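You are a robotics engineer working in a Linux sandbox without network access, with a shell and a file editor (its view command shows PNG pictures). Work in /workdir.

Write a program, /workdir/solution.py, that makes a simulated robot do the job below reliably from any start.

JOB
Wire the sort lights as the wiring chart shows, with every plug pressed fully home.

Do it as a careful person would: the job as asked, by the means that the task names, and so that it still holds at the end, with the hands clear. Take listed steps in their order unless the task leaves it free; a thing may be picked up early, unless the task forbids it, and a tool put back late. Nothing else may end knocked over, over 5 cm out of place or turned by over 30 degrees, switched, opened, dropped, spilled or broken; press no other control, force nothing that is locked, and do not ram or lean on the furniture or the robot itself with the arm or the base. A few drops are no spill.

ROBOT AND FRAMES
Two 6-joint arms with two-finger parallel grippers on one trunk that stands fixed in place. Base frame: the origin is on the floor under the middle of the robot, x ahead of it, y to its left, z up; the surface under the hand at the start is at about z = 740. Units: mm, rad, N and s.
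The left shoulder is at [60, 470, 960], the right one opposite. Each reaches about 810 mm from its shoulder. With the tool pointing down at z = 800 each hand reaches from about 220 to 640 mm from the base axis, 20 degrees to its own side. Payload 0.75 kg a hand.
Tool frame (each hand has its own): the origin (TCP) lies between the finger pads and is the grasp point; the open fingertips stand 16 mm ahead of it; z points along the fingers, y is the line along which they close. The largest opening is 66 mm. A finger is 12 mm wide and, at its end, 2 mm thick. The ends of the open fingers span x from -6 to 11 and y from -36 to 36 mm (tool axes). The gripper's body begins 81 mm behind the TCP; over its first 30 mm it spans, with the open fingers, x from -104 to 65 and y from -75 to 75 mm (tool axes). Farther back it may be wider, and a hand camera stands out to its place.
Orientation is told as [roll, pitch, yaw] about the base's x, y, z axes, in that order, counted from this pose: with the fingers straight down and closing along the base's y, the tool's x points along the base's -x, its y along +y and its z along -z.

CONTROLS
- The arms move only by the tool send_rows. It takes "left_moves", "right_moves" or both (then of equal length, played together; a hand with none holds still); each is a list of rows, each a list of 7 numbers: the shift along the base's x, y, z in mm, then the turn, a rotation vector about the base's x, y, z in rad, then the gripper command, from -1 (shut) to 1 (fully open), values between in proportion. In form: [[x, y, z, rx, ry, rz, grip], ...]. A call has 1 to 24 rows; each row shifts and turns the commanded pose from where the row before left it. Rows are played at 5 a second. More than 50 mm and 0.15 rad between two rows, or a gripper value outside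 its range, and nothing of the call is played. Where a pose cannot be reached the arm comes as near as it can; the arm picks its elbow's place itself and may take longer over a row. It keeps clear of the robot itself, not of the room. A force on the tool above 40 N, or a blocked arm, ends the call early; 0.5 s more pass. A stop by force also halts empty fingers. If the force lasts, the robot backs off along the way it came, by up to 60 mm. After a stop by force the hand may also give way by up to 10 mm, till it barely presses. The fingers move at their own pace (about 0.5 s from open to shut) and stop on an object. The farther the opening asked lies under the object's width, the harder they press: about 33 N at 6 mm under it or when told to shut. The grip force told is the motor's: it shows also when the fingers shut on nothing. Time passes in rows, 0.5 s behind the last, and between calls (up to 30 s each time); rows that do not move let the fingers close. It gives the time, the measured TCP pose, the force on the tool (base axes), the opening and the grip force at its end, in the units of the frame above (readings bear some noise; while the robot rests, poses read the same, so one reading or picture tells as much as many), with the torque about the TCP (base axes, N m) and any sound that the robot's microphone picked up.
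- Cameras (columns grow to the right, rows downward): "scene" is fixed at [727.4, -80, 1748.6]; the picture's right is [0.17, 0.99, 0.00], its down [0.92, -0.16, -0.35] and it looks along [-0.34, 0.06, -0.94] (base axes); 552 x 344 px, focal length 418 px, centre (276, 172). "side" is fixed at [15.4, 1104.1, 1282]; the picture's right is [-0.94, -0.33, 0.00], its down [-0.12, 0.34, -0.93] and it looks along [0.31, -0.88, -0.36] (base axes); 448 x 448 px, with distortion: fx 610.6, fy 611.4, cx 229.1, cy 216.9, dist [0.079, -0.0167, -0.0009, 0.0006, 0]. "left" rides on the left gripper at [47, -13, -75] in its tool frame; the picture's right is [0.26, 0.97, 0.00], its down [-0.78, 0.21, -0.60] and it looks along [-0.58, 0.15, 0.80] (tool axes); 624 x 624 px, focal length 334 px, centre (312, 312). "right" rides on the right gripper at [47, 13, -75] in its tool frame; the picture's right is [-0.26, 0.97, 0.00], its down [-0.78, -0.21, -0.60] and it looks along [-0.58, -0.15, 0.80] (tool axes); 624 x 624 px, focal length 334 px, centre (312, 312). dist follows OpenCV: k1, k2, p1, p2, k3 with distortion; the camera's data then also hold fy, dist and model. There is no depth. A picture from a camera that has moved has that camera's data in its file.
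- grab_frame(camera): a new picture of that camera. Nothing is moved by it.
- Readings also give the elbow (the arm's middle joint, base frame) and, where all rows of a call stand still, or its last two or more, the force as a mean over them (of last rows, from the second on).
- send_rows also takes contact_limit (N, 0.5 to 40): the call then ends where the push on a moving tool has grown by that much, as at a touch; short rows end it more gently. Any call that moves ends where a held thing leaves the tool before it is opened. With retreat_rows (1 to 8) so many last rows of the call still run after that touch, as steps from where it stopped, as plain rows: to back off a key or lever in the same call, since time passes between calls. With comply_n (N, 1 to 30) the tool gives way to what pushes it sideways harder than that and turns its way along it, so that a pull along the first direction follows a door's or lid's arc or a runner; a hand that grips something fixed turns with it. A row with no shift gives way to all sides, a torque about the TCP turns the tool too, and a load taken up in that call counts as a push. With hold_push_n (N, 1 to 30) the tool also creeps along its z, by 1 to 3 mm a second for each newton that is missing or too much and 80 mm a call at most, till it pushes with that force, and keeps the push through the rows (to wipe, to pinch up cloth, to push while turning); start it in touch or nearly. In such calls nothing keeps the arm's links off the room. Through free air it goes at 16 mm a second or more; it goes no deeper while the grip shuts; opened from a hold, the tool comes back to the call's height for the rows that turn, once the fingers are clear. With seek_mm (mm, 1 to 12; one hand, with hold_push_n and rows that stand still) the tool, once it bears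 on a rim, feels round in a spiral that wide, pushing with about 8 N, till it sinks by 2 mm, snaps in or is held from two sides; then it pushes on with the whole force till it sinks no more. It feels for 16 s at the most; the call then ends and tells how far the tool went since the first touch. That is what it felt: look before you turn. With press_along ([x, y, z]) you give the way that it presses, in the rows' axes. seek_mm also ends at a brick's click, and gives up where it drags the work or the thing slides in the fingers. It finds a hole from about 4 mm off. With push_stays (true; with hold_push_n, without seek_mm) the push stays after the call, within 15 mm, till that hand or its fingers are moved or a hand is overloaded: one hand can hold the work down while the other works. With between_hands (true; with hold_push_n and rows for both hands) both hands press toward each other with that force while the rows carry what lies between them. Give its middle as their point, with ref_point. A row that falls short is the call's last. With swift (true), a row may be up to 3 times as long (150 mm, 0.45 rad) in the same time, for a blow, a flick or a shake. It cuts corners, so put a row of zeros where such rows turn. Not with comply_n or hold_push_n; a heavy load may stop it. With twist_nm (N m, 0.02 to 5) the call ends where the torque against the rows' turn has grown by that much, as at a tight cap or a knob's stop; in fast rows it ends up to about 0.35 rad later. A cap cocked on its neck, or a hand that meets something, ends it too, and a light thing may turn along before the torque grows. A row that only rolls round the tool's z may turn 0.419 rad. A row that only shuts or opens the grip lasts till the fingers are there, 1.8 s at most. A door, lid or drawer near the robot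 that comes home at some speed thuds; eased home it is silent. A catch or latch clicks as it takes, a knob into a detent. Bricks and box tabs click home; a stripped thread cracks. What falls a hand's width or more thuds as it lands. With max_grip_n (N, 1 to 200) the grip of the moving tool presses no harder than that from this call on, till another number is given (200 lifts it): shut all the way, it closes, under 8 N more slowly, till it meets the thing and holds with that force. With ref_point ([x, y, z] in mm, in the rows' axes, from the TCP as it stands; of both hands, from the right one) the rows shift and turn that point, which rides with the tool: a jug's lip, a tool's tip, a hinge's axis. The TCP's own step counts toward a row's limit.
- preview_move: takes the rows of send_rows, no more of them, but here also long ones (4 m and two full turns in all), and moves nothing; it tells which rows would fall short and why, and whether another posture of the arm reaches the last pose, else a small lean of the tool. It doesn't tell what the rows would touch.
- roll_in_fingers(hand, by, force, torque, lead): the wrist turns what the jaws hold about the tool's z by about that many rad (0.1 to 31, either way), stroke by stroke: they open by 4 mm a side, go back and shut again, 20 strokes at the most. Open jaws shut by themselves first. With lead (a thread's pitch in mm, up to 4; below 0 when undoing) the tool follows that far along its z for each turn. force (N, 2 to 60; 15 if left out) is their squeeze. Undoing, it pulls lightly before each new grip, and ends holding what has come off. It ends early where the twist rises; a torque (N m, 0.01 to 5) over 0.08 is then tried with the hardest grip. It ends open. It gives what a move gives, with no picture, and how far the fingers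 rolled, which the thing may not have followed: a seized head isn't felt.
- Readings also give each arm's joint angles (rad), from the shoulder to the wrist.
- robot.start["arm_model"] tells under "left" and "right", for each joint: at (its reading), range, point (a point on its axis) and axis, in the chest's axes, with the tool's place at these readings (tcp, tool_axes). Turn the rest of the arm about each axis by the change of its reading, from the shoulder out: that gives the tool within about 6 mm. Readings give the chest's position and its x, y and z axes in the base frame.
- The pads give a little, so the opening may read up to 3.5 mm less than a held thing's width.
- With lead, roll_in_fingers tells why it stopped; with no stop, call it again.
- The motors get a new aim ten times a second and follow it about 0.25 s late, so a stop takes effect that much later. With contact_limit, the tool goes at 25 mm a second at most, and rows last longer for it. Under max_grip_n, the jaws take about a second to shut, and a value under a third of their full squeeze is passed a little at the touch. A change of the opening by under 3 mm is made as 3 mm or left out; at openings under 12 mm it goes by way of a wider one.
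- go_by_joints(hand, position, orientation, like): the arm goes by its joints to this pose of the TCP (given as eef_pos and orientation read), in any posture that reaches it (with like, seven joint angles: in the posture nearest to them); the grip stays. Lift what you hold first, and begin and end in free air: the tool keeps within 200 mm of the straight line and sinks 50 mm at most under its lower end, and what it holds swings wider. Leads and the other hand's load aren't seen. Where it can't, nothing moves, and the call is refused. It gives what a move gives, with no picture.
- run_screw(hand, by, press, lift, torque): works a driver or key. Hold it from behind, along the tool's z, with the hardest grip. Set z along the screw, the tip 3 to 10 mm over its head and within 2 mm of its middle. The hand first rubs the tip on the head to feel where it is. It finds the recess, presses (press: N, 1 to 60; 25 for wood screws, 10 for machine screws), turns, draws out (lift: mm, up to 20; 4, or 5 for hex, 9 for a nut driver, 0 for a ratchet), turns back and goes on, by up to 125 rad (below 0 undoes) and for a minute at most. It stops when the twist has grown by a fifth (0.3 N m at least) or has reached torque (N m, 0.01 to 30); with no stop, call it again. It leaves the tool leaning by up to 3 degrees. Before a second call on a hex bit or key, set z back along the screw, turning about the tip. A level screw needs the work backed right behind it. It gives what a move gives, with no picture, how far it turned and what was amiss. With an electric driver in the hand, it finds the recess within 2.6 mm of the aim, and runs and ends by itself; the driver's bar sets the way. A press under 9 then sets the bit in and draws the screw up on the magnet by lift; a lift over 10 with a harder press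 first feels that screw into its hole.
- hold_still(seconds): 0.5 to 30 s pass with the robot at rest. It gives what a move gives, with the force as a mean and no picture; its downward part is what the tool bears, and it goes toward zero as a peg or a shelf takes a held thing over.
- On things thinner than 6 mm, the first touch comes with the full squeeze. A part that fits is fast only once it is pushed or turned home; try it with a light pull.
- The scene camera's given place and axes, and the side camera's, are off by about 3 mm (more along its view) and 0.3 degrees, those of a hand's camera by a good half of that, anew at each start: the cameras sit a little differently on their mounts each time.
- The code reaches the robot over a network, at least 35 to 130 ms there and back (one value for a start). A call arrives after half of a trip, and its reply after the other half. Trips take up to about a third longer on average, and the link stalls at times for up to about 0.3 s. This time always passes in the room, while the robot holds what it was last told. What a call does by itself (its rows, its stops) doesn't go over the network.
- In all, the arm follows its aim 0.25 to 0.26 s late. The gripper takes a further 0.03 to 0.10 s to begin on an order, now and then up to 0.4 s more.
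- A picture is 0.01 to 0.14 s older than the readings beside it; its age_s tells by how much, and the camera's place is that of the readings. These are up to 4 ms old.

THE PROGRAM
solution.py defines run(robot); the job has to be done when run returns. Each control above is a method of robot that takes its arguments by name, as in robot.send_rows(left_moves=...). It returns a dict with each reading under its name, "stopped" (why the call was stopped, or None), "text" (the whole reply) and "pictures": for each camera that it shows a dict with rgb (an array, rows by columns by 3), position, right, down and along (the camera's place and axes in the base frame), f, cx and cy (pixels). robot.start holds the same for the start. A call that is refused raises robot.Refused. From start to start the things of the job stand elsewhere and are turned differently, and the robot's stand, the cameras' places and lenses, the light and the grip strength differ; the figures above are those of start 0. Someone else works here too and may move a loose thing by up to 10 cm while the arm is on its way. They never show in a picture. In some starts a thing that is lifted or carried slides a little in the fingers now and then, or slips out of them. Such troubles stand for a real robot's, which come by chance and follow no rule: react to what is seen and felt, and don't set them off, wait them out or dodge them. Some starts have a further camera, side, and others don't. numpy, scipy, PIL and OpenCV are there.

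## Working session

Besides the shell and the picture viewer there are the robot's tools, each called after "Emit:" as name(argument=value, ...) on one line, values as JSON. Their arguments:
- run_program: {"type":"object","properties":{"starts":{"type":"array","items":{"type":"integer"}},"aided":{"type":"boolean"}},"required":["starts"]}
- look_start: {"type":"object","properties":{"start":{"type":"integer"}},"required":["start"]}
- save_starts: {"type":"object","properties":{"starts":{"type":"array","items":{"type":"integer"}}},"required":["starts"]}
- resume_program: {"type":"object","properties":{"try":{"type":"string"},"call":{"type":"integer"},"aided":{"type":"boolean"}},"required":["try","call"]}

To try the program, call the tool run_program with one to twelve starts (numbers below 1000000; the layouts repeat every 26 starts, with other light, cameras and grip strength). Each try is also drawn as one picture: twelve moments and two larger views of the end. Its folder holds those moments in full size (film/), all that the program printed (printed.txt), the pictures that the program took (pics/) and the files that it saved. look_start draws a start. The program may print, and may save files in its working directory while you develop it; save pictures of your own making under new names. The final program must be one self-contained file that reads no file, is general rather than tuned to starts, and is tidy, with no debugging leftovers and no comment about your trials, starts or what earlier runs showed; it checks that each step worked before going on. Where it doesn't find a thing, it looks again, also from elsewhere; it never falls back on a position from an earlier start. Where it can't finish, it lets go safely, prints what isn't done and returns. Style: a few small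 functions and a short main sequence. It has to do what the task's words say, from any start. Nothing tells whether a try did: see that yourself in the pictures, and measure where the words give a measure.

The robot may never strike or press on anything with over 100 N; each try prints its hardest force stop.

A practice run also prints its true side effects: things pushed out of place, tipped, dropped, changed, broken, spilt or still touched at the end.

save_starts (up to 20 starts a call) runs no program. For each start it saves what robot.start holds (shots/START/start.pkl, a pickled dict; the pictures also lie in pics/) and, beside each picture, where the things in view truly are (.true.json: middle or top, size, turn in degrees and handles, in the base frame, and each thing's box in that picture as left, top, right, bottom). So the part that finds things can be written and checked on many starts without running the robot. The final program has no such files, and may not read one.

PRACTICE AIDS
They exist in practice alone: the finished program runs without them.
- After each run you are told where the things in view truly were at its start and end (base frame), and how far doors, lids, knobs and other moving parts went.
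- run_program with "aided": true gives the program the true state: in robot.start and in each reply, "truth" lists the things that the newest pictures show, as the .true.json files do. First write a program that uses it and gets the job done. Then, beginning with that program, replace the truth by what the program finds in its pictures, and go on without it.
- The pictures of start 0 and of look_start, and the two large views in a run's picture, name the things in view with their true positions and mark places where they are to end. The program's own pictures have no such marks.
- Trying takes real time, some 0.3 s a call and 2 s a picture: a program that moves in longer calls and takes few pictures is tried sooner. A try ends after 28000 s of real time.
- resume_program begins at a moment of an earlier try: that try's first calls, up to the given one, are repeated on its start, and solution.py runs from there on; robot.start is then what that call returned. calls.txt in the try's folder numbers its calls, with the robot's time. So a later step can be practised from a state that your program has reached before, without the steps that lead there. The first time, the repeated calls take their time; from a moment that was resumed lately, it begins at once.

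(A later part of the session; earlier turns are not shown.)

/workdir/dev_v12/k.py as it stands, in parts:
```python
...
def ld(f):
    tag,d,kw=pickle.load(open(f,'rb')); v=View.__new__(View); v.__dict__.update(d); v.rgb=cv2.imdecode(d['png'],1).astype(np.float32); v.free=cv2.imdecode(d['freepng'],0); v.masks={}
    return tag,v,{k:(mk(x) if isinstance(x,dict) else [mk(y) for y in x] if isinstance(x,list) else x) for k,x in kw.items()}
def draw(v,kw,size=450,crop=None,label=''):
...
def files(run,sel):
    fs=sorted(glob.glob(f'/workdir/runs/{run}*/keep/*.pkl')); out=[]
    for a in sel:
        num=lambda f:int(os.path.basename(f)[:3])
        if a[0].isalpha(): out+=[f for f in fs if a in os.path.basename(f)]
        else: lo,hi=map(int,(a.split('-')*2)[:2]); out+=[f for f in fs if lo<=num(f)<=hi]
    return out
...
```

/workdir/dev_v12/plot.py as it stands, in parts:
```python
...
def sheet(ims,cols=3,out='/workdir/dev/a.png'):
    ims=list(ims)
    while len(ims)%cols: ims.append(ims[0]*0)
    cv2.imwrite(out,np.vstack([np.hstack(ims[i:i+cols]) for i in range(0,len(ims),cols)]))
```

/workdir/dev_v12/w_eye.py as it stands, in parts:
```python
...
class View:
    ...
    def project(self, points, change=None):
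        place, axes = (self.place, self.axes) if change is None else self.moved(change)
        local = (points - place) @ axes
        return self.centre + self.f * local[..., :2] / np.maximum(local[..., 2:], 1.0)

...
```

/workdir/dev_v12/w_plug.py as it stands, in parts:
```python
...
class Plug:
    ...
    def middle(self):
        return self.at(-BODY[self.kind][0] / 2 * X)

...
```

```bash
cd /workdir && grep -n "CARRY CONTROLLER DATA" -A75 runs/058_start253/log.txt | grep -v "^.*jump\|follow\|  row" | cut -c1-200 | tail -70; echo ......; grep -n "standing CONTROLLER DATA\|AGAIN\|ANEW" runs/058_start253/log.txt
```

```text
887-STOCK CONTROLLER DATA inf
888-CHECK 631 step 761.60
891-KEEP 79 look
892-look [371.4 111.3 747.0] 0.99 ('s', 387, 125, 0, 1.03) ('s', 325, 164, 170, 1.0) ('p', 463, 228, 20, 1.29) ('p', 442, 276, 20, 1.25)
893-  lying 0.28 747 [171.  -0.  -0.] 0.36 748 [180.  -2.  -8.] 0.34 748 [-176.    2.   -8.] 0.40 747 [-173.    0.   -6.] 0.35 752 [179.   9.  96.] 0.35 752 [179.   9.  97.] 0.35 751 [179.   8.  96.] 
896-KEEP 80 look
897-look [325.3 163.8 749.0] 1.00 ('s', 313, 167, 160, 1.2) ('s', 387, 123, -170, 1.02) ('p', 441, 276, 20, 1.29)
898-  lying 0.61 747 [161.  -1.  -5.] 0.61 747 [161.  -1.  -5.] 0.60 747 [161.  -1.  -5.] 0.61 747 [161.  -1.  -5.] 0.69 752 [163.  -9. 106.] 0.68 752 [163.  -9. 106.] 0.65 750 [162.  -5. 107.] 0.65 7
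899-  lying 0.52 746 [ 3. -1.  3.] 0.52 747 [ 3. -1.  3.] 0.52 746 [ 3. -1.  3.] 0.51 747 [ 3. -2.  4.] 0.79 750 [-0.  0. 94.] 0.85 750 [ 0. -0. 99.] 0.79 750 [-0.  0. 94.] 0.84 751 [-1. -5. 99.]
900-PLAN ['SCANNER DATA', 'CONTROLLER DATA'] left 60 [314.9 164.0 751.9] [162.6 -9.2 106.2] 0.69 0.53 [0.72 0.94 1.26 0.30 1.59 0.34] 6.52
904-  lying 0.80 746 [161.   1.  -0.] 0.82 748 [161.  -2.  -1.] 0.59 747 [162.  -9.  -1.] 0.50 747 [162.  -7.  -2.] 0.59 752 [162.  -8. 107.] 0.60 752 [162.  -9. 107.] 0.56 752 [162.  -7. 107.] 0.57 7
905-KEEP 81 near
906-near 0.82 [315.2 164.7 747.5] [161.2 -1.8 -1.3] was [314.9 164.0 751.9] [162.6 -9.2 106.2]
907-CANT 0 -1.26 60
910-  settle [2.10 0.54 2.43]
911-  settle [-0.23 -0.92 0.13]
913-picked 17.30 32.90 [16.1 -0.5 21.5] 60 0.03 60.15
914:CARRY CONTROLLER DATA 0 [321.3 294.1 740.0] 
917-DRAW -1 0 [1.12 0.09 1.13 -0.68 1.62 0.71]
918-  creep [356.3 150.3 1210.0] [358.1 138.2 1221.6] [1.13 0.13 1.06 -0.68 1.62 0.65] [4.5, -7.6, 4.2] 789.50
919-KEEP 82 dbg
925-CHECK 653 hover 796.80
927-KEEP 83 held
928-held 0.50 [0.82 0.86 2.17] [-0.15 1.79 1.22]
929-socket CONTROLLER DATA [0.06 -0.08 -0.54] [-0.003 -0.091 -0.074]
932-  settle [1.18 -0.26 4.27]
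933-  settle [0.66 -0.01 1.73]
934-  settle [0.93 -0.50 0.28]
935-  settle [-0.44 0.45 -1.55]
936-  probe [0.000 0.000 0.000] 6 [0.38 -0.11 -0.35] [0.069 -0.032 -0.095] [-4.1, 0.7, 10.0] False
937-  probe [0.000 0.000 0.000] 11 [0.51 -0.14 -0.13] [0.011 -0.048 -0.020] [-4.5, 3.9, 17.2] False
940-  settle [0.22 0.01 3.55]
941-  settle [0.24 0.14 0.51]
942-  probe [-2.00 -0.02 0.00] 6 [-1.30 -0.60 -0.62] [-0.008 -0.034 0.174] [-2.2, 3.5, 7.7] False
943-  probe [-2.00 -0.02 0.00] 11 [-1.55 -0.89 -2.65] [-0.028 0.181 0.197] [0.8, 1.7, 13.6] False
944-  probe [-2.00 -0.02 0.00] 14 [-1.48 -0.99 -2.65] [-0.199 0.224 0.220] [-0.6, 2.0, 16.6] False
945-  probe [-2.00 -0.02 0.00] 17 [-1.89 -1.07 -4.38] [-0.23 0.75 0.27] [-0.7, 3.0, 18.9] False
946-  probe [-2.00 -0.02 0.00] 19 [-2.0 -1.3 -5.2] [-0.30 1.06 0.23] [0.1, 2.6, 22.8] False
948-socket CONTROLLER DATA [0.48 0.51 -0.24] [0.002 0.021 -0.097]
949-KEEP 84 stand
950-standing CONTROLLER DATA 0.66 0.97 [-0.08 -0.35 3.82] [-0.17 0.74 0.07]
951-CHECK 676 back 817.40
954-  settle [-0.96 -0.85 4.37]
955-  settle [0.99 0.36 -0.50]
956-  settle [1.90 -0.32 3.01]
957-  settle [1.16 0.24 1.20]
958-  settle [0.161 0.008 0.195]
959-  back 7 [-0.49 -0.34 0.34] [0.2, 1.3, 9.3] 7.80 False
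960-  back 13 [-0.60 -0.43 0.14] [0.2, 0.5, 15.8] 7.80 False
961-  back 18 [-1.02 -0.30 -1.10] [-0.3, 2.6, 21.8] 7.80 False
962-  back 22 [-0.70 0.49 -1.83] [0.5, 1.4, 27.7] 7.80 False
963-HEARD heard: snap
964-  back 24 [-0.33 2.08 -2.35] [0.4, 2.5, 28.7] 8.20 True
965-  back 26 [-0.03 2.69 -2.54] [0.2, 2.3, 32.6] 8.20 True
966-  rock [0.0 6.0 0.0] [0.40 2.78 -2.53] [2.5, -1.4, 28.8] 8.20 True
968-socket CONTROLLER DATA [-0.141 0.059 0.072] [0.057 0.021 -0.068]
969-KEEP 85 stand
970-standing CONTROLLER DATA 0.49 1.00 [0.72 0.13 -0.78] [0.31 2.46 3.28]
971-SEATED CONTROLLER DATA 834.00
972-CHECK 694 step 834.00
975-KEEP 86 look
976-look [421.3 269.1 747.0] 0.94 ('s', 399, 193, -110, 1.17) ('p', 396, 293, 160, 1.3) ('p', 466, 265, 170, 1.22) ('p', 511, 248, -30, 0.99) ('p', 451, 275, 150, 0.98)
977-  merits (3.2, 1) least 1.50
978-  lying 0.55 748 [-108.   -2.   10.] 0.72 748 [-109.   -4.    2.] 0.54 747 [-107.   -2.    9.] 0.54 747 [-110.   -3.   14.] 0.59 751 [-110.    6.   91.] 0.57 751 [-110.    7.   91.] 0.54 751 [-110
979-PLAN ['SCANNER DATA'] left 60 [400.1 192.4 747.7] [-108.7 -4.1 1.7] 0.72 0.00 [0.39 0.67 1.82 0.92 0.83 0.96] 0.16
983-  lying 0.57 749 [-108.   -5.    4.] 0.35 751 [-110.    7.   -2.] 0.58 749 [-108.   -5.    4.] 0.34 751 [-110.    7.   -3.] 0.77 750 [-108.   -1.  116.] 0.75 751 [-109.    1.  115.] 0.75 750 [-109
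984-KEEP 87 near
985-near 0.77 [398.6 192.6 749.5] [-108.4 -0.8 115.6] was [400.1 192.4 747.7] [-108.7 -4.1 1.7]
986-CANT 21 115.57 56
989-  settle [1.43 2.86 4.59]
......
886:standing CONTROLLER DATA 0.36 0.09 [-0.07 -1.02 4.08] [0.054 -0.023 0.182]
950:standing CONTROLLER DATA 0.66 0.97 [-0.08 -0.35 3.82] [-0.17 0.74 0.07]
970:standing CONTROLLER DATA 0.49 1.00 [0.72 0.13 -0.78] [0.31 2.46 3.28]
1330:standing CONTROLLER DATA 0.65 1.00 [0.25 0.55 2.18] [-1.35 1.53 2.73]
1331:AGAIN CONTROLLER DATA
1336:standing CONTROLLER DATA 0.63 1.00 [-0.08 0.14 2.32] [-3.54 0.18 4.34]
1340:standing CONTROLLER DATA 0.62 1.00 [-0.11 0.09 2.34] [-3.30 0.09 4.45]
1358:standing CONTROLLER DATA 0.54 0.99 [-0.70 1.42 2.14] [-2.47 -1.62 3.56]
1375:standing CONTROLLER DATA 0.49 0.98 [-0.69 1.36 2.11] [-1.63 -1.46 3.77]
1392:standing CONTROLLER DATA 0.51 1.00 [-0.54 1.32 2.86] [-2.01 -0.76 3.61]
1410:standing CONTROLLER DATA 0.53 1.00 [-0.86 1.42 2.08] [-3.27 -1.97 3.46]
```

```bash
cd /workdir && sed -n 1076,1128p runs/058_start245/log.txt | grep -v "^jump\|follow\|  row" | cut -c1-200; echo; echo =====; sed -n 1326,1415p runs/058_start253/log.txt | grep -v "^jump\|follow\|  row\|settle" | cut -c1-200; cat dev/pm.py; ls dev/*.py | tr '\n' ' '
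```

```text
socket CONTROLLER DC [0.78 -1.32 -0.51] [0.030 0.039 0.201]
KEEP 96 stand
standing CONTROLLER DC 0.52 1.00 [-0.16 0.94 1.38] [-0.63 -0.08 1.78]
AGAIN CONTROLLER DC
socket CONTROLLER DC [0.69 -1.36 -0.08] [0.008 0.077 0.227]
KEEP 97 stand
standing CONTROLLER DC 0.46 1.00 [-0.29 0.76 1.46] [1.10 0.07 2.14]
socket CONTROLLER DC [0.57 -1.24 -0.05] [0.019 0.077 0.204]
KEEP 98 stand
standing CONTROLLER DC 0.46 1.00 [-0.33 0.83 1.50] [2.48 0.03 2.15]
CHECK 779 back 886.70
  settle [0.25 -0.48 4.98]
  settle [0.79 0.10 0.59]
  settle [0.25 0.08 2.17]
  settle [0.21 0.10 1.16]
  back 7 [1.06 0.11 0.50] [-3.1, 1.0, 8.9] 7.90 True
  back 13 [0.47 -0.43 -0.51] [-3.0, 0.4, 15.9] 7.90 True
  back 18 [-0.04 -0.78 -1.53] [0.0, 1.0, 20.2] 7.90 True
  back 22 [-0.28 -0.67 -1.83] [-1.8, 3.2, 28.2] 7.90 True
  back 24 [-0.23 -0.60 -1.94] [-3.6, 2.1, 31.0] 7.90 True
  rock [0.0 6.0 0.0] [-0.26 -0.56 -1.95] [-1.6, 1.4, 31.6] 7.90 True
socket CONTROLLER DC [0.65 -1.39 -0.01] [0.144 0.118 0.159]
KEEP 99 stand
standing CONTROLLER DC 0.53 1.00 [-0.62 0.59 1.36] [3.52 -0.56 3.09]
CHECK 795 back 901.40
  settle [0.3 -0.8 5.3]
  settle [-0.12 -0.21 -0.70]
  settle [0.19 -0.27 1.91]
  settle [0.85 0.56 0.73]
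  settle [0.97 0.64 0.94]
  settle [0.37 -0.16 -0.17]
  back 7 [0.24 -0.92 0.53] [-3.2, 2.5, 9.4] 7.90 True
  back 13 [-0.25 -1.19 -0.09] [-1.4, 1.3, 17.5] 7.90 True
  back 18 [-0.63 -1.27 -1.19] [-0.6, 0.7, 22.1] 7.90 True
  back 22 [-0.74 -1.09 -1.60] [-2.6, 2.6, 27.4] 7.90 True
  back 24 [-0.59 -1.00 -1.70] [-1.0, 1.9, 30.7] 7.90 True
  rock [0.0 6.0 0.0] [-0.66 -1.03 -1.71] [-1.9, 2.6, 30.8] 7.90 True
socket CONTROLLER DC [0.79 -1.44 -0.03] [0.102 0.119 0.189]
KEEP 100 stand
standing CONTROLLER DC 0.54 1.00 [-0.81 0.35 0.47] [5.1 -0.8 3.2]
socket SCANNER DATA [0.70 -1.25 0.41] [0.076 0.164 0.202]
KEEP 101 stand

=====
KEEP 114 stand
standing CONTROLLER OUT 0.66 1.00 [-0.166 0.211 -0.269] [-1.11 -0.33 -0.30]
socket CONTROLLER DATA [0.14 0.99 0.24] [-0.137 0.070 -0.082]
KEEP 115 stand
standing CONTROLLER DATA 0.65 1.00 [0.25 0.55 2.18] [-1.35 1.53 2.73]
AGAIN CONTROLLER DATA
socket CONTROLLER DATA [0.29 0.61 -0.31] [-0.037 0.038 -0.087]
KEEP 116 stand
standing CONTROLLER DATA 0.63 1.00 [-0.08 0.14 2.32] [-3.54 0.18 4.34]
socket CONTROLLER DATA [0.26 0.59 -0.29] [-0.035 0.037 -0.086]
KEEP 117 stand
standing CONTROLLER DATA 0.62 1.00 [-0.11 0.09 2.34] [-3.30 0.09 4.45]
CHECK 977 back 1131.90
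  back 7 [0.80 0.11 0.10] [-1.6, 0.8, 8.9] 8.20 True
  back 13 [0.92 0.18 -0.28] [-2.5, 2.6, 16.6] 8.20 True
  back 18 [0.47 0.03 -0.89] [-2.1, 3.4, 22.3] 8.20 True
  back 22 [0.65 0.02 -1.09] [2.8, -0.9, 24.7] 8.50 True
  back 24 [0.71 0.09 -1.30] [2.0, -0.7, 27.9] 8.50 True
  rock [0.0 6.0 0.0] [0.69 -0.00 -1.41] [1.0, 0.1, 27.2] 8.50 True
socket CONTROLLER DATA [0.04 -0.68 -0.61] [0.090 -0.028 0.073]
KEEP 118 stand
standing CONTROLLER DATA 0.54 0.99 [-0.70 1.42 2.14] [-2.47 -1.62 3.56]
CHECK 994 back 1148.30
  back 7 [0.41 -0.07 -0.23] [-2.4, 2.9, 12.0] 8.50 True
  back 13 [0.78 0.06 -0.45] [-2.8, 2.3, 17.2] 8.50 True
  back 18 [1.07 0.39 -0.65] [-0.2, 0.2, 22.8] 8.80 True
  back 22 [1.14 0.28 -0.85] [-0.9, -0.1, 28.6] 8.80 True
  back 24 [1.13 0.42 -1.04] [-2.3, 1.6, 31.9] 8.80 True
  rock [0.0 6.0 0.0] [1.15 0.49 -1.01] [-1.8, 2.8, 29.7] 8.50 True
socket CONTROLLER DATA [-0.06 -0.34 -0.69] [0.072 -0.044 0.023]
KEEP 119 stand
standing CONTROLLER DATA 0.49 0.98 [-0.69 1.36 2.11] [-1.63 -1.46 3.77]
CHECK 1010 back 1163.50
  back 7 [0.54 -0.23 -0.12] [0.4, 0.1, 9.3] 7.80 True
  back 13 [0.66 -0.14 -0.51] [-3.1, 2.3, 17.9] 7.80 True
  back 18 [0.66 -0.27 -0.61] [-0.5, 0.1, 21.3] 7.80 True
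  back 22 [0.31 -0.33 -0.72] [0.4, -1.3, 28.4] 7.80 True
  back 24 [0.31 -0.21 -0.81] [-0.4, 0.8, 32.4] 7.80 True
  rock [0.0 6.0 0.0] [0.37 -0.32 -0.81] [-0.2, 1.1, 29.9] 7.80 True
socket CONTROLLER DATA [0.13 -0.41 -0.18] [0.060 0.044 0.050]
KEEP 120 stand
standing CONTROLLER DATA 0.51 1.00 [-0.54 1.32 2.86] [-2.01 -0.76 3.61]
CHECK 1026 back 1178.70
  back 7 [-0.01 0.01 -1.11] [-4.0, 3.0, 10.9] 8.20 True
  back 13 [-0.17 0.15 -1.42] [0.0, 0.4, 14.9] 7.80 True
  back 18 [-0.37 0.47 -1.81] [-2.7, 2.0, 24.0] 8.20 True
  back 22 [-0.19 0.23 -1.80] [-0.1, 1.0, 27.1] 7.80 True
  back 24 [-0.18 0.09 -1.90] [0.8, 0.6, 28.7] 8.20 True
  rock [0.0 6.0 0.0] [-0.21 0.18 -1.99] [0.6, -0.8, 29.7] 8.20 True
socket CONTROLLER DATA [0.20 -0.54 -0.52] [0.100 -0.007 0.043]
KEEP 121 stand
standing CONTROLLER DATA 0.53 1.00 [-0.86 1.42 2.08] [-3.27 -1.97 3.46]
socket CONTROLLER DC [0.53 0.14 -1.19] [-0.060 -0.053 0.002]
KEEP 122 stand
standing CONTROLLER DC 0.60 0.74 [-0.27 0.73 -0.04] [-1.64 -0.64 0.23]
import sys,glob,cv2,numpy as np,os
a=sys.argv[1:]; cols,size=6,260
while a[0].startswith('-'):
    k=a.pop(0); v=int(a.pop(0))
    if k=='-c': cols=v
    else: size=v
run=glob.glob(f'/workdir/runs/{a[0]}*')[0]
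fs=[f for f in sorted(glob.glob(run+'/pics/*.png'),key=lambda f:int(os.path.basename(f).split('_')[0])) if not os.path.basename(f).startswith('000')]
gr=[l.split()[:2] for l in open(run+'/calls.txt') if 'grab_frame' in l]
ims=[]
for s in a[1:]:
    lo,hi=map(float,(s.split('-')*2)[:2])
    for f,(n,t) in zip(fs,gr):
        if lo<=float(t)<=hi+.99:
            im=cv2.imread(f); im=cv2.resize((255*(im/255)**.7).astype(np.uint8),(size,size),interpolation=cv2.INTER_AREA)[::-1,::-1].copy()
            cv2.putText(im,f'{os.path.basename(f)[:5]} c{n} {t}s',(3,14),0,.45,(0,255,255),1); ims.append(im)
while len(ims)%cols: ims.append(0*ims[0])
cv2.imwrite('/workdir/dev/a.png',np.vstack([np.hstack(ims[i:i+cols]) for i in range(0,len(ims),cols)]))
print(len(fs),len(gr),len(ims))
dev/base.py dev/build.py dev/c0.py dev/cal0.py dev/cal1.py dev/dev_err.py dev/devlog.py dev/e1.py dev/e2.py dev/e3.py dev/ed.py dev/exp.py dev/k.py dev/kin.py dev/mont.py dev/ortho.py dev/p.py dev/plot.py dev/pm.py dev/replay.py dev/rowfit0.py dev/st2.py dev/st3.py dev/st4.py dev/st5.py dev/st6.py dev/st7.py dev/st8.py dev/t_c.py dev/t_cal.py dev/t_chart.py dev/t_col.py dev/t_cr.py dev/t_dep.py dev/t_df.py dev/t_fill.py dev/t_flip.py dev/t_g.py dev/t_g2.py dev/t_g3.py dev/t_g4.py dev/t_g5.py dev/t_h.py dev/t_h2.py dev/t_held.py dev/t_hp.py dev/t_keep.py dev/t_land.py dev/t_land2.py dev/t_lay.py dev/t_len.py dev/t_m.py dev/t_mer.py dev/t_near.py dev/t_near2.py dev/t_ov.py dev/t_pb.py dev/t_pr.py dev/t_q.py dev/t_reach.py dev/t_rec.py dev/t_reg.py dev/t_rest.py dev/t_rev.py dev/t_row.py dev/t_sc.py dev/t_sc2.py dev/t_smoke.py dev/t_spot.py dev/t_spot2.py dev/t_stand.py dev/t_v.py dev/t_z.py dev/v.py dev/w_arm.py dev/w_cell.py dev/w_eye.py dev/w_job.py dev/w_plug.py 
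```

```bash
cd /workdir/dev && cat k.py; cat t_stand.py; sed -n 1,252p w_plug.py
```

```text
import os; os.environ.setdefault('OFFLINE','1')
from w_job import *; import glob,sys,pickle
from plot import sheet
def mk(d): p=Plug(d['kind'],d['place'],d['axes'],d['score']); p.ground=d.get('ground',740.); return p
def ld(f):
    tag,d,kw=pickle.load(open(f,'rb')); v=View.__new__(View); v.__dict__.update(d); v.rgb=cv2.imdecode(d['png'],1).astype(np.float32); v.free=cv2.imdecode(d['freepng'],0); v.masks={}
    return tag,v,{k:(mk(x) if isinstance(x,dict) else [mk(y) for y in x] if isinstance(x,list) else x) for k,x in kw.items()}
def draw(v,kw,size=450,crop=None,label=''):
    im=(255*(v.rgb[:,:,::-1]/255)**.7).astype(np.uint8); x0,y0,w=crop or (0,0,624); k=size/w
    im=cv2.warpAffine(im,np.array([[k,0,-x0*k],[0,k,-y0*k]]),(size,size),flags=cv2.INTER_CUBIC) if k>1 else cv2.resize(im[y0:y0+w,x0:x0+w],(size,size),interpolation=cv2.INTER_AREA)
    T=lambda u:tuple(int(round(a)) for a in (u-[x0,y0])*k)
    for p in kw.get('plugs',[]):
        a,b=v.project(np.array([p.middle(),p.tip()])); cv2.arrowedLine(im,T(a),T(b),(255,255,0),1,tipLength=.3); cv2.putText(im,'%s%.0f'%(p.kind[0],p.score*100),T(b+[3,12]),0,.45,(0,255,255),1)
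    for p in kw.get('plugs',[]):
        for u in trace_cord(v,p): cv2.circle(im,T(u),1,(255,0,0),-1)
    for key,c in (('before',(255,0,255)),('plug',(0,255,0))):
        if key in kw:
            p=kw[key]; P,n,r,m=outline(v,p); P=p.at(P)
            for u in v.project(P)+n*(r*v.f/np.linalg.norm(P-v.place,axis=1))[:,None]: cv2.circle(im,T(u),1,c,-1)
    cv2.putText(im,label,(3,15),0,.5,(0,255,255),1); return im
def files(run,sel):
    fs=sorted(glob.glob(f'/workdir/runs/{run}*/keep/*.pkl')); out=[]
    for a in sel:
        num=lambda f:int(os.path.basename(f)[:3])
        if a[0].isalpha(): out+=[f for f in fs if a in os.path.basename(f)]
        else: lo,hi=map(int,(a.split('-')*2)[:2]); out+=[f for f in fs if lo<=num(f)<=hi]
    return out
if __name__=='__main__':
    a=sys.argv[1:]; cols,size,crop=4,450,None
    while a[0].startswith('-'):
        k=a.pop(0); v=a.pop(0)
        if k=='-c': cols=int(v)
        if k=='-s': size=int(v)
        if k=='-r': crop=list(map(int,v.split(',')))
    ims=[]
    for f in files(a[0],a[1:]):
        tag,v,kw=ld(f); ims.append(draw(v,kw,size,crop,f.split('/')[-3][:3]+'/'+os.path.basename(f)[:-4]))
    sheet(ims,cols)
import os,sys; os.environ['OFFLINE']='1'
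from k import *
import w_job
run=sys.argv[1]; names=sys.argv[2].split(','); lo,hi=map(int,sys.argv[3].split('-'))
cell=LOADCHECK(sorted(glob.glob(f'/workdir/runs/{run}/check/*'))[-1],vars(w_job))[1]
ims=[]
for f in files(run,[f'{lo}-{hi}']):
    tag,v,kw=ld(f)
    for name in names:
        kind='power' if name.endswith('DC') else 'scanner' if name.endswith('DATA') else 'link'
        s=cell.socket(name)
        if v.change is not None and v.sample(v.free,v.project(s+CORNERS*[5,8,15]+15*Z)).min()>0 and np.linalg.norm(v.place-s)<330:
            p,gap=standing(cell,v,kind,name)
            if p:
                print(os.path.basename(f),name,'%.2f score %.2f dist %.0f'%(gap,p.score,np.linalg.norm(v.place-s)),(v.place-s).round())
                u=v.project(p.middle()); w=int(70*v.f/np.linalg.norm(v.place-s))
                ims.append(draw(v,{'plug':p},300,[int(u[0]-w/2),int(u[1]-w/2),w],os.path.basename(f)[:3]+name[-8:]+' %.1f'%gap))
sheet(ims[:24],6)
from w_eye import *

# ---------------------------------------------------------------------------------------------------------------------
# Seeing the plugs

# Length, width and thickness of each kind of plug's body, and of its metal shell.
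BODY = {'link': (28.0, 17.0, 14.0), 'scanner': (30.0, 18.0, 13.0), 'power': (30.0, 13.0, 13.0)}
SHELL = {'link': (13.0, 11.7, 8.0), 'scanner': (9.0, 12.0, 4.5), 'power': (10.0, 5.5, 5.5)}
CORD = ((4, 3.2), (6, 2.9), (11, 2.2), (14, 2.2), (17, 2.2))  # distance behind the body, and radius there


class Plug:
    """The middle of a plug body's front face, and its axes: toward the tip, along its width, along its thickness."""

    def __init__(self, kind, place, axes, score=0.0, view=None):
        self.kind, self.place, self.axes, self.score, self.view = kind, place, axes, score, view

    def at(self, local):
        return self.place + local @ self.axes.T

    def moved(self, change):
        """The plug shifted, and turned about its middle, in its own axes."""
        pivot = -BODY[self.kind][0] / 2 * X
        axes = self.axes @ rot(change[3:6])
        return Plug(self.kind, self.at(pivot + change[:3]) - axes @ pivot, axes, self.score, self.view)

    def carried(self, p, R):
        return Plug(self.kind, p + R @ self.place, R @ self.axes, self.score)

    def middle(self):
        return self.at(-BODY[self.kind][0] / 2 * X)

    def tip(self):
        return self.at(SHELL[self.kind][0] * X)

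    def level_axes(self):
        return rot(np.arctan2(self.axes[1, 0], self.axes[0, 0]) * Z)

    def lowest(self):
        body = self.at((CORNERS - X) * BODY[self.kind] / 2 - 1.5 * CORNERS)
        shell = self.at((CORNERS + X) * SHELL[self.kind] / 2 - CORNERS)
        return min(body[:, 2].min() - 1.5, shell[:, 2].min() - 1)


def same_place(a, b, within):
    return np.linalg.norm((a.middle() - b.middle())[:2]) < within


def apart_from(plugs, others, within=15):
    """Those of these plugs that are at the place of none of the others."""
    return [plug for plug in plugs if not any(same_place(plug, other, within) for other in others)]


def bench_colour(view, row):
    """The logarithm of the bench's colour, from the strip before the line of sockets."""
    xs, ys = row - np.arange(60, 210, 4), view.place[1] + np.arange(-280, 280, 4)
    seen, valid = view.from_above(blur(view.rgb, 1.5), xs, ys, BENCH)
    logs = np.log(seen[valid] + 6)
    return np.median(logs[:, 1]) + np.median(logs - logs[:, 1:2], 0)


def lead_mask(view, kind):
    """How much each pixel looks like a lead of this kind; colours are taken against the bench's green."""
    if kind in view.masks:
        return view.masks[kind]
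    red, green, blue = (np.log(blur(view.rgb, 0.8) + 6) - view.bench).transpose(2, 0, 1)
    warm, cold = red - green - 0.22, blue - green - 0.12
    orange = ramp(-cold / np.maximum(warm, 0.05), 0.35, 0.65)
    if kind == 'link':
        mask = ramp(warm, 0.08, 0.32) * orange
    elif kind == 'power':
        mask = ramp(warm, 0.2, 0.55) * (1 - orange)
    else:
        grey = ramp(warm + 0.6 * cold, -0.21, -0.09) * ramp(warm, 0.25, 0.1) * ramp(cold, 0.32, 0.18)
        mask = grey * ramp(green + 0.18 * view.axes[2, 2], 0.05, -0.2)  # faces seen from above are lit more brightly
    return view.masks.setdefault(kind, (mask * view.free).astype(np.float32))


def trace_cord(view, plug):
    """Pixels along the cord that leaves a plug, as far as it can be followed; it goes straight on at crossings."""
    mask, length = blur(lead_mask(view, plug.kind), 1.0), BODY[plug.kind][0]
    back, at = view.project(plug.at(np.outer([-length + 2, -length - 3], X)))
    step, heading, path = np.linalg.norm(at - back), np.arctan2(*(at - back)[::-1]), [at]
    turns = np.linspace(-0.7, 0.7, 21)
    for _ in range(70):
        ways = step * np.c_[np.cos(heading + turns), np.sin(heading + turns)]
        support = sample(mask, path[-1] + ways[:, None] * np.arange(0.5, 2.6, 0.5)[:, None]).mean(1)
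        best = np.argmax(support - 0.4 * turns ** 2)
        if support[best] < 0.2:
            break
        heading += turns[best]
        path.append(path[-1] + ways[best])


def cord_behind(view, plug):
    """The plug, turned end for end if a cord leaves only what was taken for its front."""
    turned = plug.moved(np.r_[0 * X, np.pi * Z])
    return turned if len(trace_cord(view, plug)) < 5 and len(trace_cord(view, turned)) > 11 else plug


def plug_pattern(kind, angle, pitch):
    """A filter for a body of the lead's colour with a cord behind it, and nothing such beside or before it."""
    length, width, thickness = BODY[kind]
    front = length / 2 + (7 if kind == 'scanner' else 0)
    a, b = np.meshgrid(*[np.arange(-22, 23) * pitch] * 2, indexing='ij')
    along, aside = a * np.cos(angle) + b * np.sin(angle), np.abs(b * np.cos(angle) - a * np.sin(angle))
    parts = ((1.0, (np.abs(along) < length / 2 - 1) & (aside < (width + thickness) / 4 - 1.5)),
             (-0.7, (np.abs(along) < length / 2) & (aside > width / 2 + 3) & (aside < width / 2 + 9)),
             (-0.35, (along > front + 3) & (along < front + 13) & (aside < 4)),
             (-0.35, (along < -length / 2 - 4) & (along > -length / 2 - 12) & (aside > 6) & (aside < 11)),
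             (0.35, (along < -length / 2 - 2) & (along > -length / 2 - 18) & (aside < 2.5)))
    return sum(weight * part / part.sum() for weight, part in parts).astype(np.float32)


def spot_plugs(view, kind, xs, ys):
    """The plugs of one kind that lie about level on this part of the bench."""
    z, length, angles = BENCH + 9, BODY[kind][0], np.radians(np.arange(0, 360, 10))
    mask, valid = view.from_above(lead_mask(view, kind) ** 2, xs, ys, z)
    scores = np.array([cv2.filter2D(mask, -1, plug_pattern(kind, angle, xs[1] - xs[0])) for angle in angles])
    best, found = scores.max(0) * cv2.erode(valid.astype(np.uint8), np.ones((19, 19))), []
    while best.max() > 0.92 and len(found) < 12:
        i, j = np.unravel_index(best.argmax(), best.shape)
        axes = rot(angles[scores[:, i, j].argmax()] * Z)
        place = np.array([xs[i], ys[j], z]) + axes[:, 0] * length / 2
        found.append(cord_behind(view, Plug(kind, place, axes, float(best[i, j]), view)))
        for x, y, _ in found[-1].at(np.outer([-10, -length, -length - 12], X)):
            best[np.hypot(*np.meshgrid(xs - x, ys - y, indexing='ij')) < 13] = 0
    return found


def box_outline(view, plug, corners, radius):
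    """Points (in the plug's axes), picture normals and radii on the outline of a rounded box; and its hull."""
    pixels = view.project(plug.at(corners))
    hull = cv2.convexHull(pixels.astype(np.float32), returnPoints=False).ravel()
    found = []
    for i, j in zip(hull, np.roll(hull, 1)):
        along = pixels[j] - pixels[i]
        if np.linalg.norm(along) > 5:
            normal = unit(along[::-1] * [-1, 1])
            normal *= np.sign(normal @ (pixels[i] - pixels.mean(0)))
            shares = np.linspace(0.06, 0.94, int(np.clip(np.linalg.norm(along) / 4, 3, 14)))
            found += [(corners[i] + t * (corners[j] - corners[i]), normal, radius) for t in shares]
    return found, pixels[hull].astype(np.float32)


def outline(view, plug):
    """Outline points, normals and radii of body, cord and shell, and which of them belong to the shell."""
    def unhidden(parts):
        margin = 1.6 * view.f / np.linalg.norm(plug.place - view.place) + 2
        return [part for part in parts
                if cv2.pointPolygonTest(hull, view.project(plug.at(part[0])).tolist(), True) < -margin]

    body, shell = np.array(BODY[plug.kind]), np.array(SHELL[plug.kind])
    found, hull = box_outline(view, plug, (CORNERS - X) * body / 2 - 1.6 * CORNERS, 1.6)
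    ends = view.project(plug.at(np.array([0 * X, -body[0] * X])))
    normal = unit((ends[1] - ends[0])[::-1] * [-1, 1] + 1e-6)
    found += unhidden((-(body[0] + back) * X, k * normal, radius) for back, radius in CORD for k in (1, -1))
    if plug.kind == 'power':
        metal = [(ahead * X, k * normal, shell[1] / 2) for ahead in np.linspace(2, 8, 5) for k in (1, -1)]
    else:
        metal = box_outline(view, plug, (CORNERS + X) * (shell - 1.5 * X) / 2 - 0.2 * CORNERS, 0.2)[0]
        metal = [part for part in metal if abs(part[1] @ normal) > 0.7]
    points, normals, radii = map(np.array, zip(*found, *unhidden(metal)))
    return points, normals, radii, np.arange(len(points)) >= len(found)


class Silhouette:
    """A plug's outline in one view, and the edges that the picture has near it."""

    def __init__(self, view, plug):
        self.view, self.scale = view, view.f / np.linalg.norm(plug.place - view.place)
        self.mask, self.colour = -blur(lead_mask(view, plug.kind), 0.7), blur(np.sqrt(view.rgb), 0.7)

    def pixels(self, plug, sway):
        points = plug.at(self.points)
        radii = self.radii * self.view.f / np.linalg.norm(points - self.view.place, axis=1)
        return self.view.project(points) + self.normals * radii[:, None] + sway

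    def search(self, plug, sway, span):
        """Find the edges of the lead's colour within span mm; with no span, any edge that is very near."""
        self.points, self.normals, self.radii, metal = outline(self.view, plug)
        pixels = self.pixels(plug, sway)
        if span:
            shift, strength = find_edges(self.view, self.mask, pixels, self.normals, max(round(span * self.scale), 3))
            self.trust = ramp(strength, 0, 0.15) ** 2 * ~metal
        else:
            shift, strength = find_edges(self.view, self.colour, pixels, self.normals, 2.5, True)
            self.trust = ramp(strength, 0, 0.5) ** 2
        self.edges = pixels + shift[:, None] * self.normals
        self.width = np.full(len(shift), max(span * self.scale / 3, 0.6))

    def misfit(self, plug, sway):
        return np.sum((self.pixels(plug, sway) - self.edges) * self.normals, 1)


def fit_plug(views, start, doubts):
    """Fit a plug's outline to its pictures, of which all but the last may sway a little; the last gives the score.

    doubts(plug) tells how far a pose goes against what is known besides, in standard deviations.
    """
    def misfit(x):
        plug, pairs = start.moved(x), list(zip(shapes, x[6:].reshape(-1, 2)))
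        sways = [sway / (shape.scale * (0.01 if shape is shapes[-1] else 1.5)) for shape, sway in pairs]
        return np.concatenate([shape.misfit(plug, sway) for shape, sway in pairs] + [doubts(plug)] + sways)

    shapes, x = [Silhouette(view, start) for view in views], np.zeros(6 + 2 * len(views))
    damping = np.diag(np.r_[[0.01] * 3, [10] * 3, np.zeros(len(x) - 6)])
    for span in (5.0, 4.0, 3.0, 2.0, 1.4, 0.0, 0.0):
        for shape, sway in zip(shapes, x[6:].reshape(-1, 2)):
            shape.search(start.moved(x), sway, span)
        trust, width = np.concatenate([(shape.trust, shape.width) for shape in shapes], 1)
        miss, J = slopes(misfit, x, 1e-3)
        step = np.zeros(len(x))
        for _ in range(4):
            left = (miss + J @ step)[:len(trust)]
            weight = np.r_[trust / (1 + (left / width) ** 2) / (1.5 * width) ** 2, np.ones(len(miss) - len(trust))]
            step = -np.linalg.solve(J.T @ (J * weight[:, None]) + damping, J.T @ (weight * miss))
        x = x + step
    plug, agreement = start.moved(x), np.sqrt(trust) * np.exp(-(left / 0.9) ** 2)
    plug.score = float(agreement[-len(shapes[-1].trust):].mean() - 0.003 * np.sum(np.square(doubts(plug))))
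    plug.view = views[-1]
    return plug


def fit_lying(views, seen):
    """The full pose of a plug that rests on the bench: flat or on its side, level or with its tip down."""
    def doubts(plug):
        return [(plug.lowest() - BENCH) / 2.0, plug.axes[2, 0] / 0.3, plug.axes[2, 1] * plug.axes[2, 2] / 0.2]

    sight, fits = unit(seen.middle() - views[0].place), []
    rolls = (0.0,) if seen.kind == 'power' else (0.0, np.pi / 2)
    backs = (0, 6) if seen.kind == 'scanner' else (0,)  # the shell of a grey plug may have been taken for its body
    for roll, pitch, back in itertools.product(rolls, (0.0, 0.35), backs):
        start = Plug(seen.kind, 0 * X, seen.level_axes() @ rot(pitch * Y) @ rot(roll * X))
        start.place = seen.middle() - start.middle() - back * seen.axes[:, 0]
        start.place = start.place + sight * (BENCH - start.lowest()) / sight[2]
        fits.append(fit_plug(views, start, doubts))
    LOG('  lying', *[f'{p.score:.2f} {p.middle()[2]:.0f} {describe(p).round()}' for p in fits])  # DEV
    return max(fits, key=lambda plug: plug.score - 0.05 * abs(plug.axes[2, 1]))


def fit_near(view, expected, spread, starts):
    """The pose of a plug that is expected here; spread is in its own axes, starts are changes to try from."""
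    def doubts(plug):
        return np.r_[(plug.middle() - expected.middle()) @ expected.axes, turn_of(expected.axes.T @ plug.axes)] / spread

    return max((fit_plug([view], expected.moved(np.array(start, float)), doubts) for start in starts), key=SCORE)


def describe(plug):  # DEV
    return np.degrees([np.arctan2(plug.axes[1, 0], plug.axes[0, 0]), -np.arcsin(plug.axes[2, 0]), np.arctan2(plug.axes[2, 1], plug.axes[2, 2])])  # DEV
```

```bash
cd /workdir/dev && cat > t_crop.py <<'E'
import sys
from k import *
ims=[]
for a in sys.argv[1:]:
    run,nums=a.split(':')
    for f in files(run,nums.split(',')):
        tag,v,kw=ld(f); p=kw['plug']
        u=v.project(p.middle()); w=int(90*v.f/np.linalg.norm(v.place-p.middle()))
        im=draw(v,{},440,[int(u[0]-w/2),int(u[1]-w/2),w],'')[::-1,::-1].copy()
        cv2.putText(im,run[-3:]+' '+os.path.basename(f)[:3],(3,15),0,.5,(0,255,255),1); ims.append(im)
sheet(ims,4)
E
python3 t_crop.py 058_start253:84,85,117,121 058_start245:78,79,98,100; cat plot.py | head -20
```

```text
import numpy as np, cv2
def plot(series,w=520,h=380,title='',dots=True):
    im=np.full((h,w,3),255,np.uint8); X=np.concatenate([s[0] for s in series]); Y=np.concatenate([s[1] for s in series])
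    x0,x1,y0,y1=X.min(),X.max()+1e-9,Y.min(),Y.max()+1e-9
    f=lambda x,y:(int(45+(x-x0)/(x1-x0)*(w-60)),int(h-25-(y-y0)/(y1-y0)*(h-50)))
    for v in np.linspace(y0,y1,6): cv2.line(im,f(x0,v),f(x1,v),(220,220,220)); cv2.putText(im,'%.3g'%v,(0,f(x0,v)[1]),0,.4,(0,0,0))
    for v in np.linspace(x0,x1,6): cv2.line(im,f(v,y0),f(v,y1),(220,220,220)); cv2.putText(im,'%.3g'%v,(f(v,y0)[0]-15,h-5),0,.4,(0,0,0))
    for (x,y),c in zip(series,[(200,0,0),(0,0,220),(0,150,0),(150,0,150),(0,150,150),(90,90,90)]*3):
        p=[f(a,b) for a,b in zip(x,y)]
        for a,b in zip(p,p[1:]): cv2.line(im,a,b,c,1,16)
        if dots:
            for a in p: cv2.circle(im,a,2,c,-1)
    cv2.putText(im,title,(50,15),0,.5,(0,0,0)); return im
def sheet(ims,cols=3,out='/workdir/dev/a.png'):
    ims=list(ims)
    while len(ims)%cols: ims.append(ims[0]*0)
    cv2.imwrite(out,np.vstack([np.hstack(ims[i:i+cols]) for i in range(0,len(ims),cols)]))
```

View /workdir/dev/a.png

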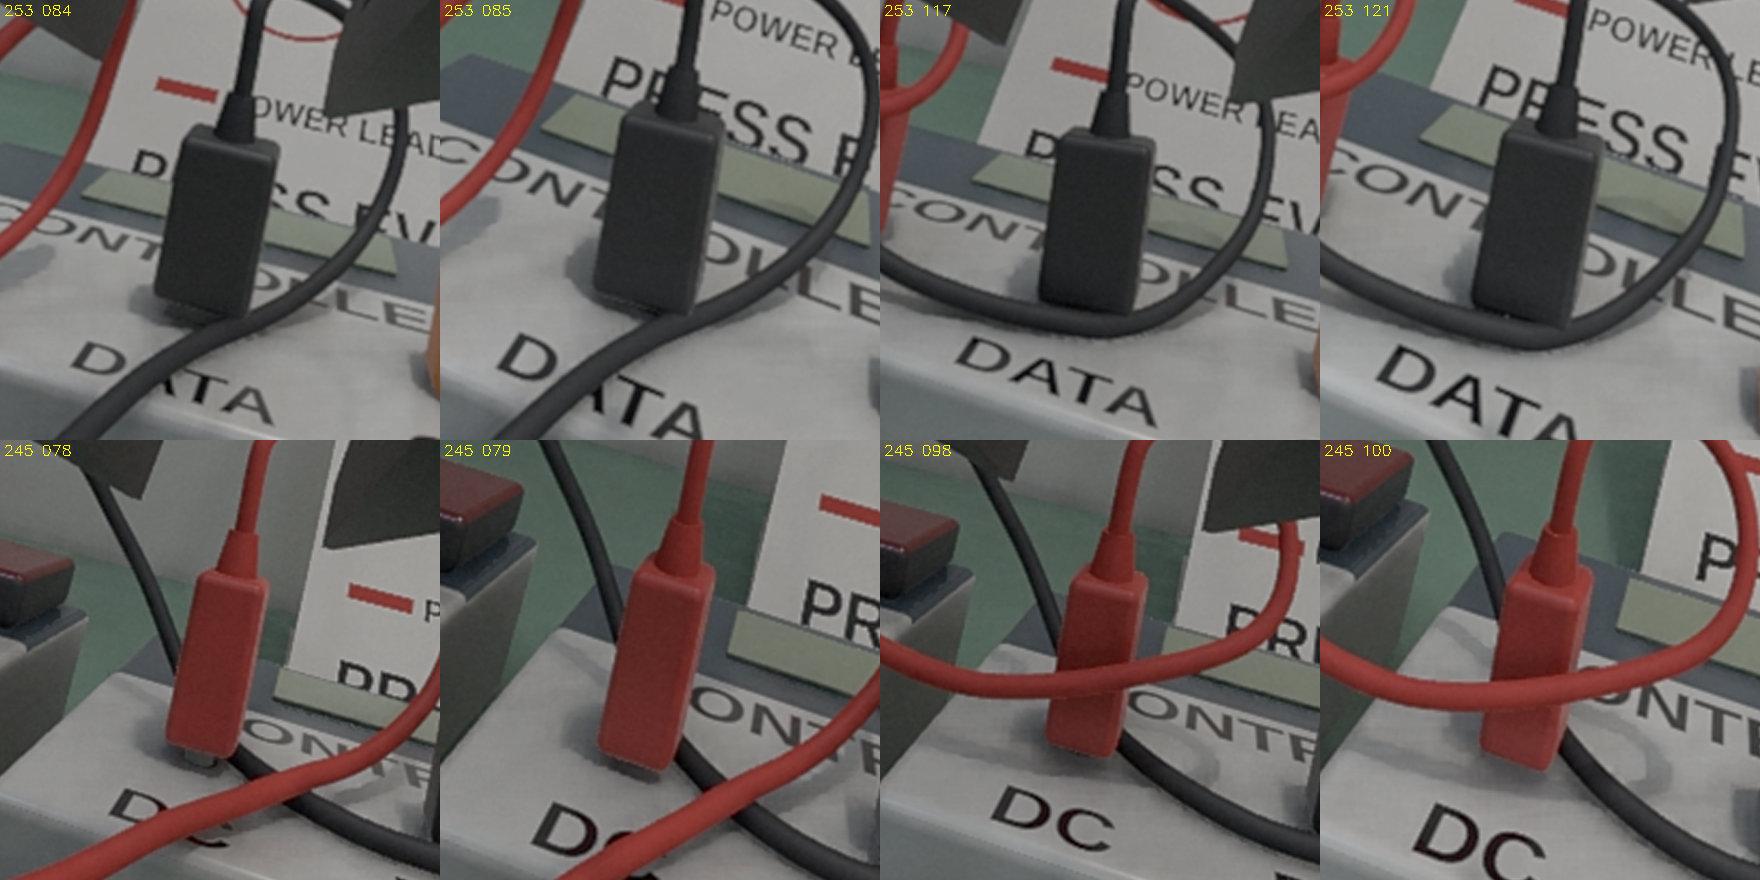

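```bash
cd /workdir/dev && cat > t_gap.py <<'E'
import glob,re,numpy as np
allg=[]
for f in sorted(glob.glob('/workdir/runs/0[3-9]*/log.txt')):
    if int(f.split('/')[3][:3])<36: continue
    last={}; k=0; L=open(f).read().split('\n')
    if any('RESUMED' in l for l in L[:3]): continue
    for l in L:
        m=re.match(r'KEEP (\d+) stand',l)
        if m: k=int(m[1])
        m=re.match(r'standing ([A-Z ]+) ([\d.-]+) ([\d.-]+) \[(.*?)\] \[(.*?)\]',l)
        if m: last.setdefault(m[1],[]).append((k,float(m[4].split()[2]),[float(x) for x in m[5].split()]))
    allg+=[v[-1][1] for v in last.values()]
    bad={n:[(a,b) for a,b,c in v[1:]]+[v[-1][2]] for n,v in last.items() if len(v)>1 and (v[-1][1]>0.45 or np.hypot(*v[-1][2][1:])>2.5)}
    print(f.split('/')[3],len(last),bad)
print(np.percentile(allg,[1,10,50,90,95,98,99]),len(allg))
E
python3 t_gap.py | cut -c1-330
```

```text
036_start38 14 {'SCANNER DATA': [(166, 1.52), (167, 6.2), (168, 1.2), (187, 0.98), (188, -1.21), (189, -1.01), (190, 0.51), [-0.33, -1.23, 1.72]]}
036_start82 14 {'D OUT': [(51, -0.43), (100, 0.263), [-0.12, 0.17, -2.57]]}
036_start90 13 {}
037_start116 14 {'SCANNER DATA': [(88, -2.43), (111, -2.55), [0.45, 2.2, -1.46]]}
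037_start64 14 {'C IN': [(19, -0.13), (99, -0.211), [2.26, 1.39, 2.72]]}
037_start90 14 {'CONTROLLER DATA': [(74, 1.54), (75, 0.83), (102, 1.62), (103, 1.7), (104, 1.65), (105, 1.71), (106, 1.92), (107, 3.61), (108, 0.97), [-3.01, -0.4, -1.02]]}
039_start101 14 {'POWER DC': [(101, 2.8), (102, -0.2), (122, 0.73), (123, -0.231), (124, 0.76), (125, 0.46), [0.11, -0.84, -0.39]]}
039_start102 13 {'A IN': [(69, -0.05), (84, -0.048), (95, 5.7), (96, 4.61), [0.99, 0.07, 1.39]]}
039_start108 14 {}
039_start142 14 {}
040_start128 14 {}
040_start130 14 {'CONTROLLER DATA': [(93, 1.95), (94, -1.32), (121, 0.71), (122, 1.45), (123, 1.26), (124, 0.55), [-0.0, 0.39, -0.21]]}
040_start131 14 {'B IN': [(53, -0.58), (98, -0.1), [-2.93, -0.58, -2.58]]}
040_start132 14 {}
040_start133 14 {}
040_start134 14 {}
041_start135 14 {}
041_start136 14 {}
041_start137 14 {'A IN': [(86, -0.08), (118, -0.089), [-3.42, -0.65, -2.74]]}
041_start138 14 {}
041_start139 14 {}
041_start140 14 {}
041_start141 14 {'CONTROLLER DATA': [(74, -1.49), (105, -1.64), [-0.07, 2.36, 1.61]]}
041_start160 14 {'SCANNER DATA': [(76, -0.22), (103, 7.7), (104, 0.13), (105, 2.53), (106, 0.04), [2.86, -2.6, -0.01]]}
042_start143 14 {}
042_start144 14 {}
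042_start145 14 {'SCANNER DATA': [(85, -0.72), (109, 0.62), (110, 0.45), (111, 0.39), (112, 1.04), [2.04, -2.02, 0.14]]}
042_start146 14 {}
042_start147 14 {}
042_start148 14 {}
042_start149 14 {}
042_start150 14 {}
042_start151 14 {}
042_start153 14 {}
042_start155 14 {'SCANNER DATA': [(86, -1.08), (110, 0.66), (111, 0.0), (112, 0.22), (113, 0.55), [2.18, -1.98, -0.48]]}
042_start168 14 {}
048_start212 14 {'C IN': [(18, -0.64), (89, -0.18), [-4.23, -0.98, -2.52]]}
048_start213 14 {'CONTROLLER DATA': [(78, 2.92), (79, -2.07), (106, -1.26), [-2.09, -2.11, -3.47]]}
048_start214 14 {}
048_start215 10 {'D OUT': [(33, 1.37), (34, 0.09), [-0.39, -1.83, -1.72]]}
048_start216 14 {}
048_start217 14 {'D OUT': [(35, 0.02), (98, 0.12), [0.21, 0.63, -2.74]]}
048_start218 14 {}
048_start219 14 {}
048_start220 14 {}
048_start221 14 {'A IN': [(60, -0.94), (102, -0.28), [-1.87, -0.1, -2.55]]}
048_start222 14 {}
048_start230 14 {'CONTROLLER DC': [(88, 0.35), (108, 1.49), (109, 2.47), (110, 2.12), (111, 1.43), (112, 1.81), [-0.97, -0.02, -1.85]]}
057_start229 14 {}
057_start235 14 {'SCANNER DATA': [(78, -1.07), (103, 0.19), [2.17, -1.92, -2.13]]}
057_start236 14 {}
057_start237 14 {}
057_start238 14 {}
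057_start239 14 {}
057_start240 14 {'SCANNER DATA': [(71, -1.43), (98, 1.39), (99, 1.57), (100, 1.63), (101, 0.45), [0.79, -3.5, -0.35]]}
057_start242 14 {}
057_start243 14 {}
057_start244 14 {'CONTROLLER DATA': [(73, -1.52), (102, 0.091), [-0.34, 1.54, 2.53]]}
057_start245 14 {}
057_start246 14 {}
058_start238 14 {}
058_start240 14 {}
058_start245 14 {'CONTROLLER DC': [(79, 0.95), (96, 1.38), (97, 1.46), (98, 1.5), (99, 1.36), (100, 0.47), [5.1, -0.8, 3.2]]}
058_start246 14 {}
058_start247 14 {}
058_start248 14 {}
058_start249 14 {}
058_start250 14 {}
058_start251 14 {}
058_start252 14 {}
058_start253 14 {'CONTROLLER DATA': [(84, 3.82), (85, -0.78), (115, 2.18), (116, 2.32), (117, 2.34), (118, 2.14), (119, 2.11), (120, 2.86), (121, 2.08), [-3.27, -1.97, 3.46]]}
058_start254 14 {'CONTROLLER DC': [(87, -0.13), (104, -0.15), [-0.02, -1.1, -2.33]]}
[-2.0397  -0.449   -0.1785   0.12     0.23955  0.3698   0.4599 ] 1002
```

```bash
cd /workdir/dev && python3 t_crop.py 036_start38:190 037_start90:108 039_start101:125 040_start130:124 042_start145:112 042_start155:113 048_start230:112 057_start240:101
```

```text
(no output)
```

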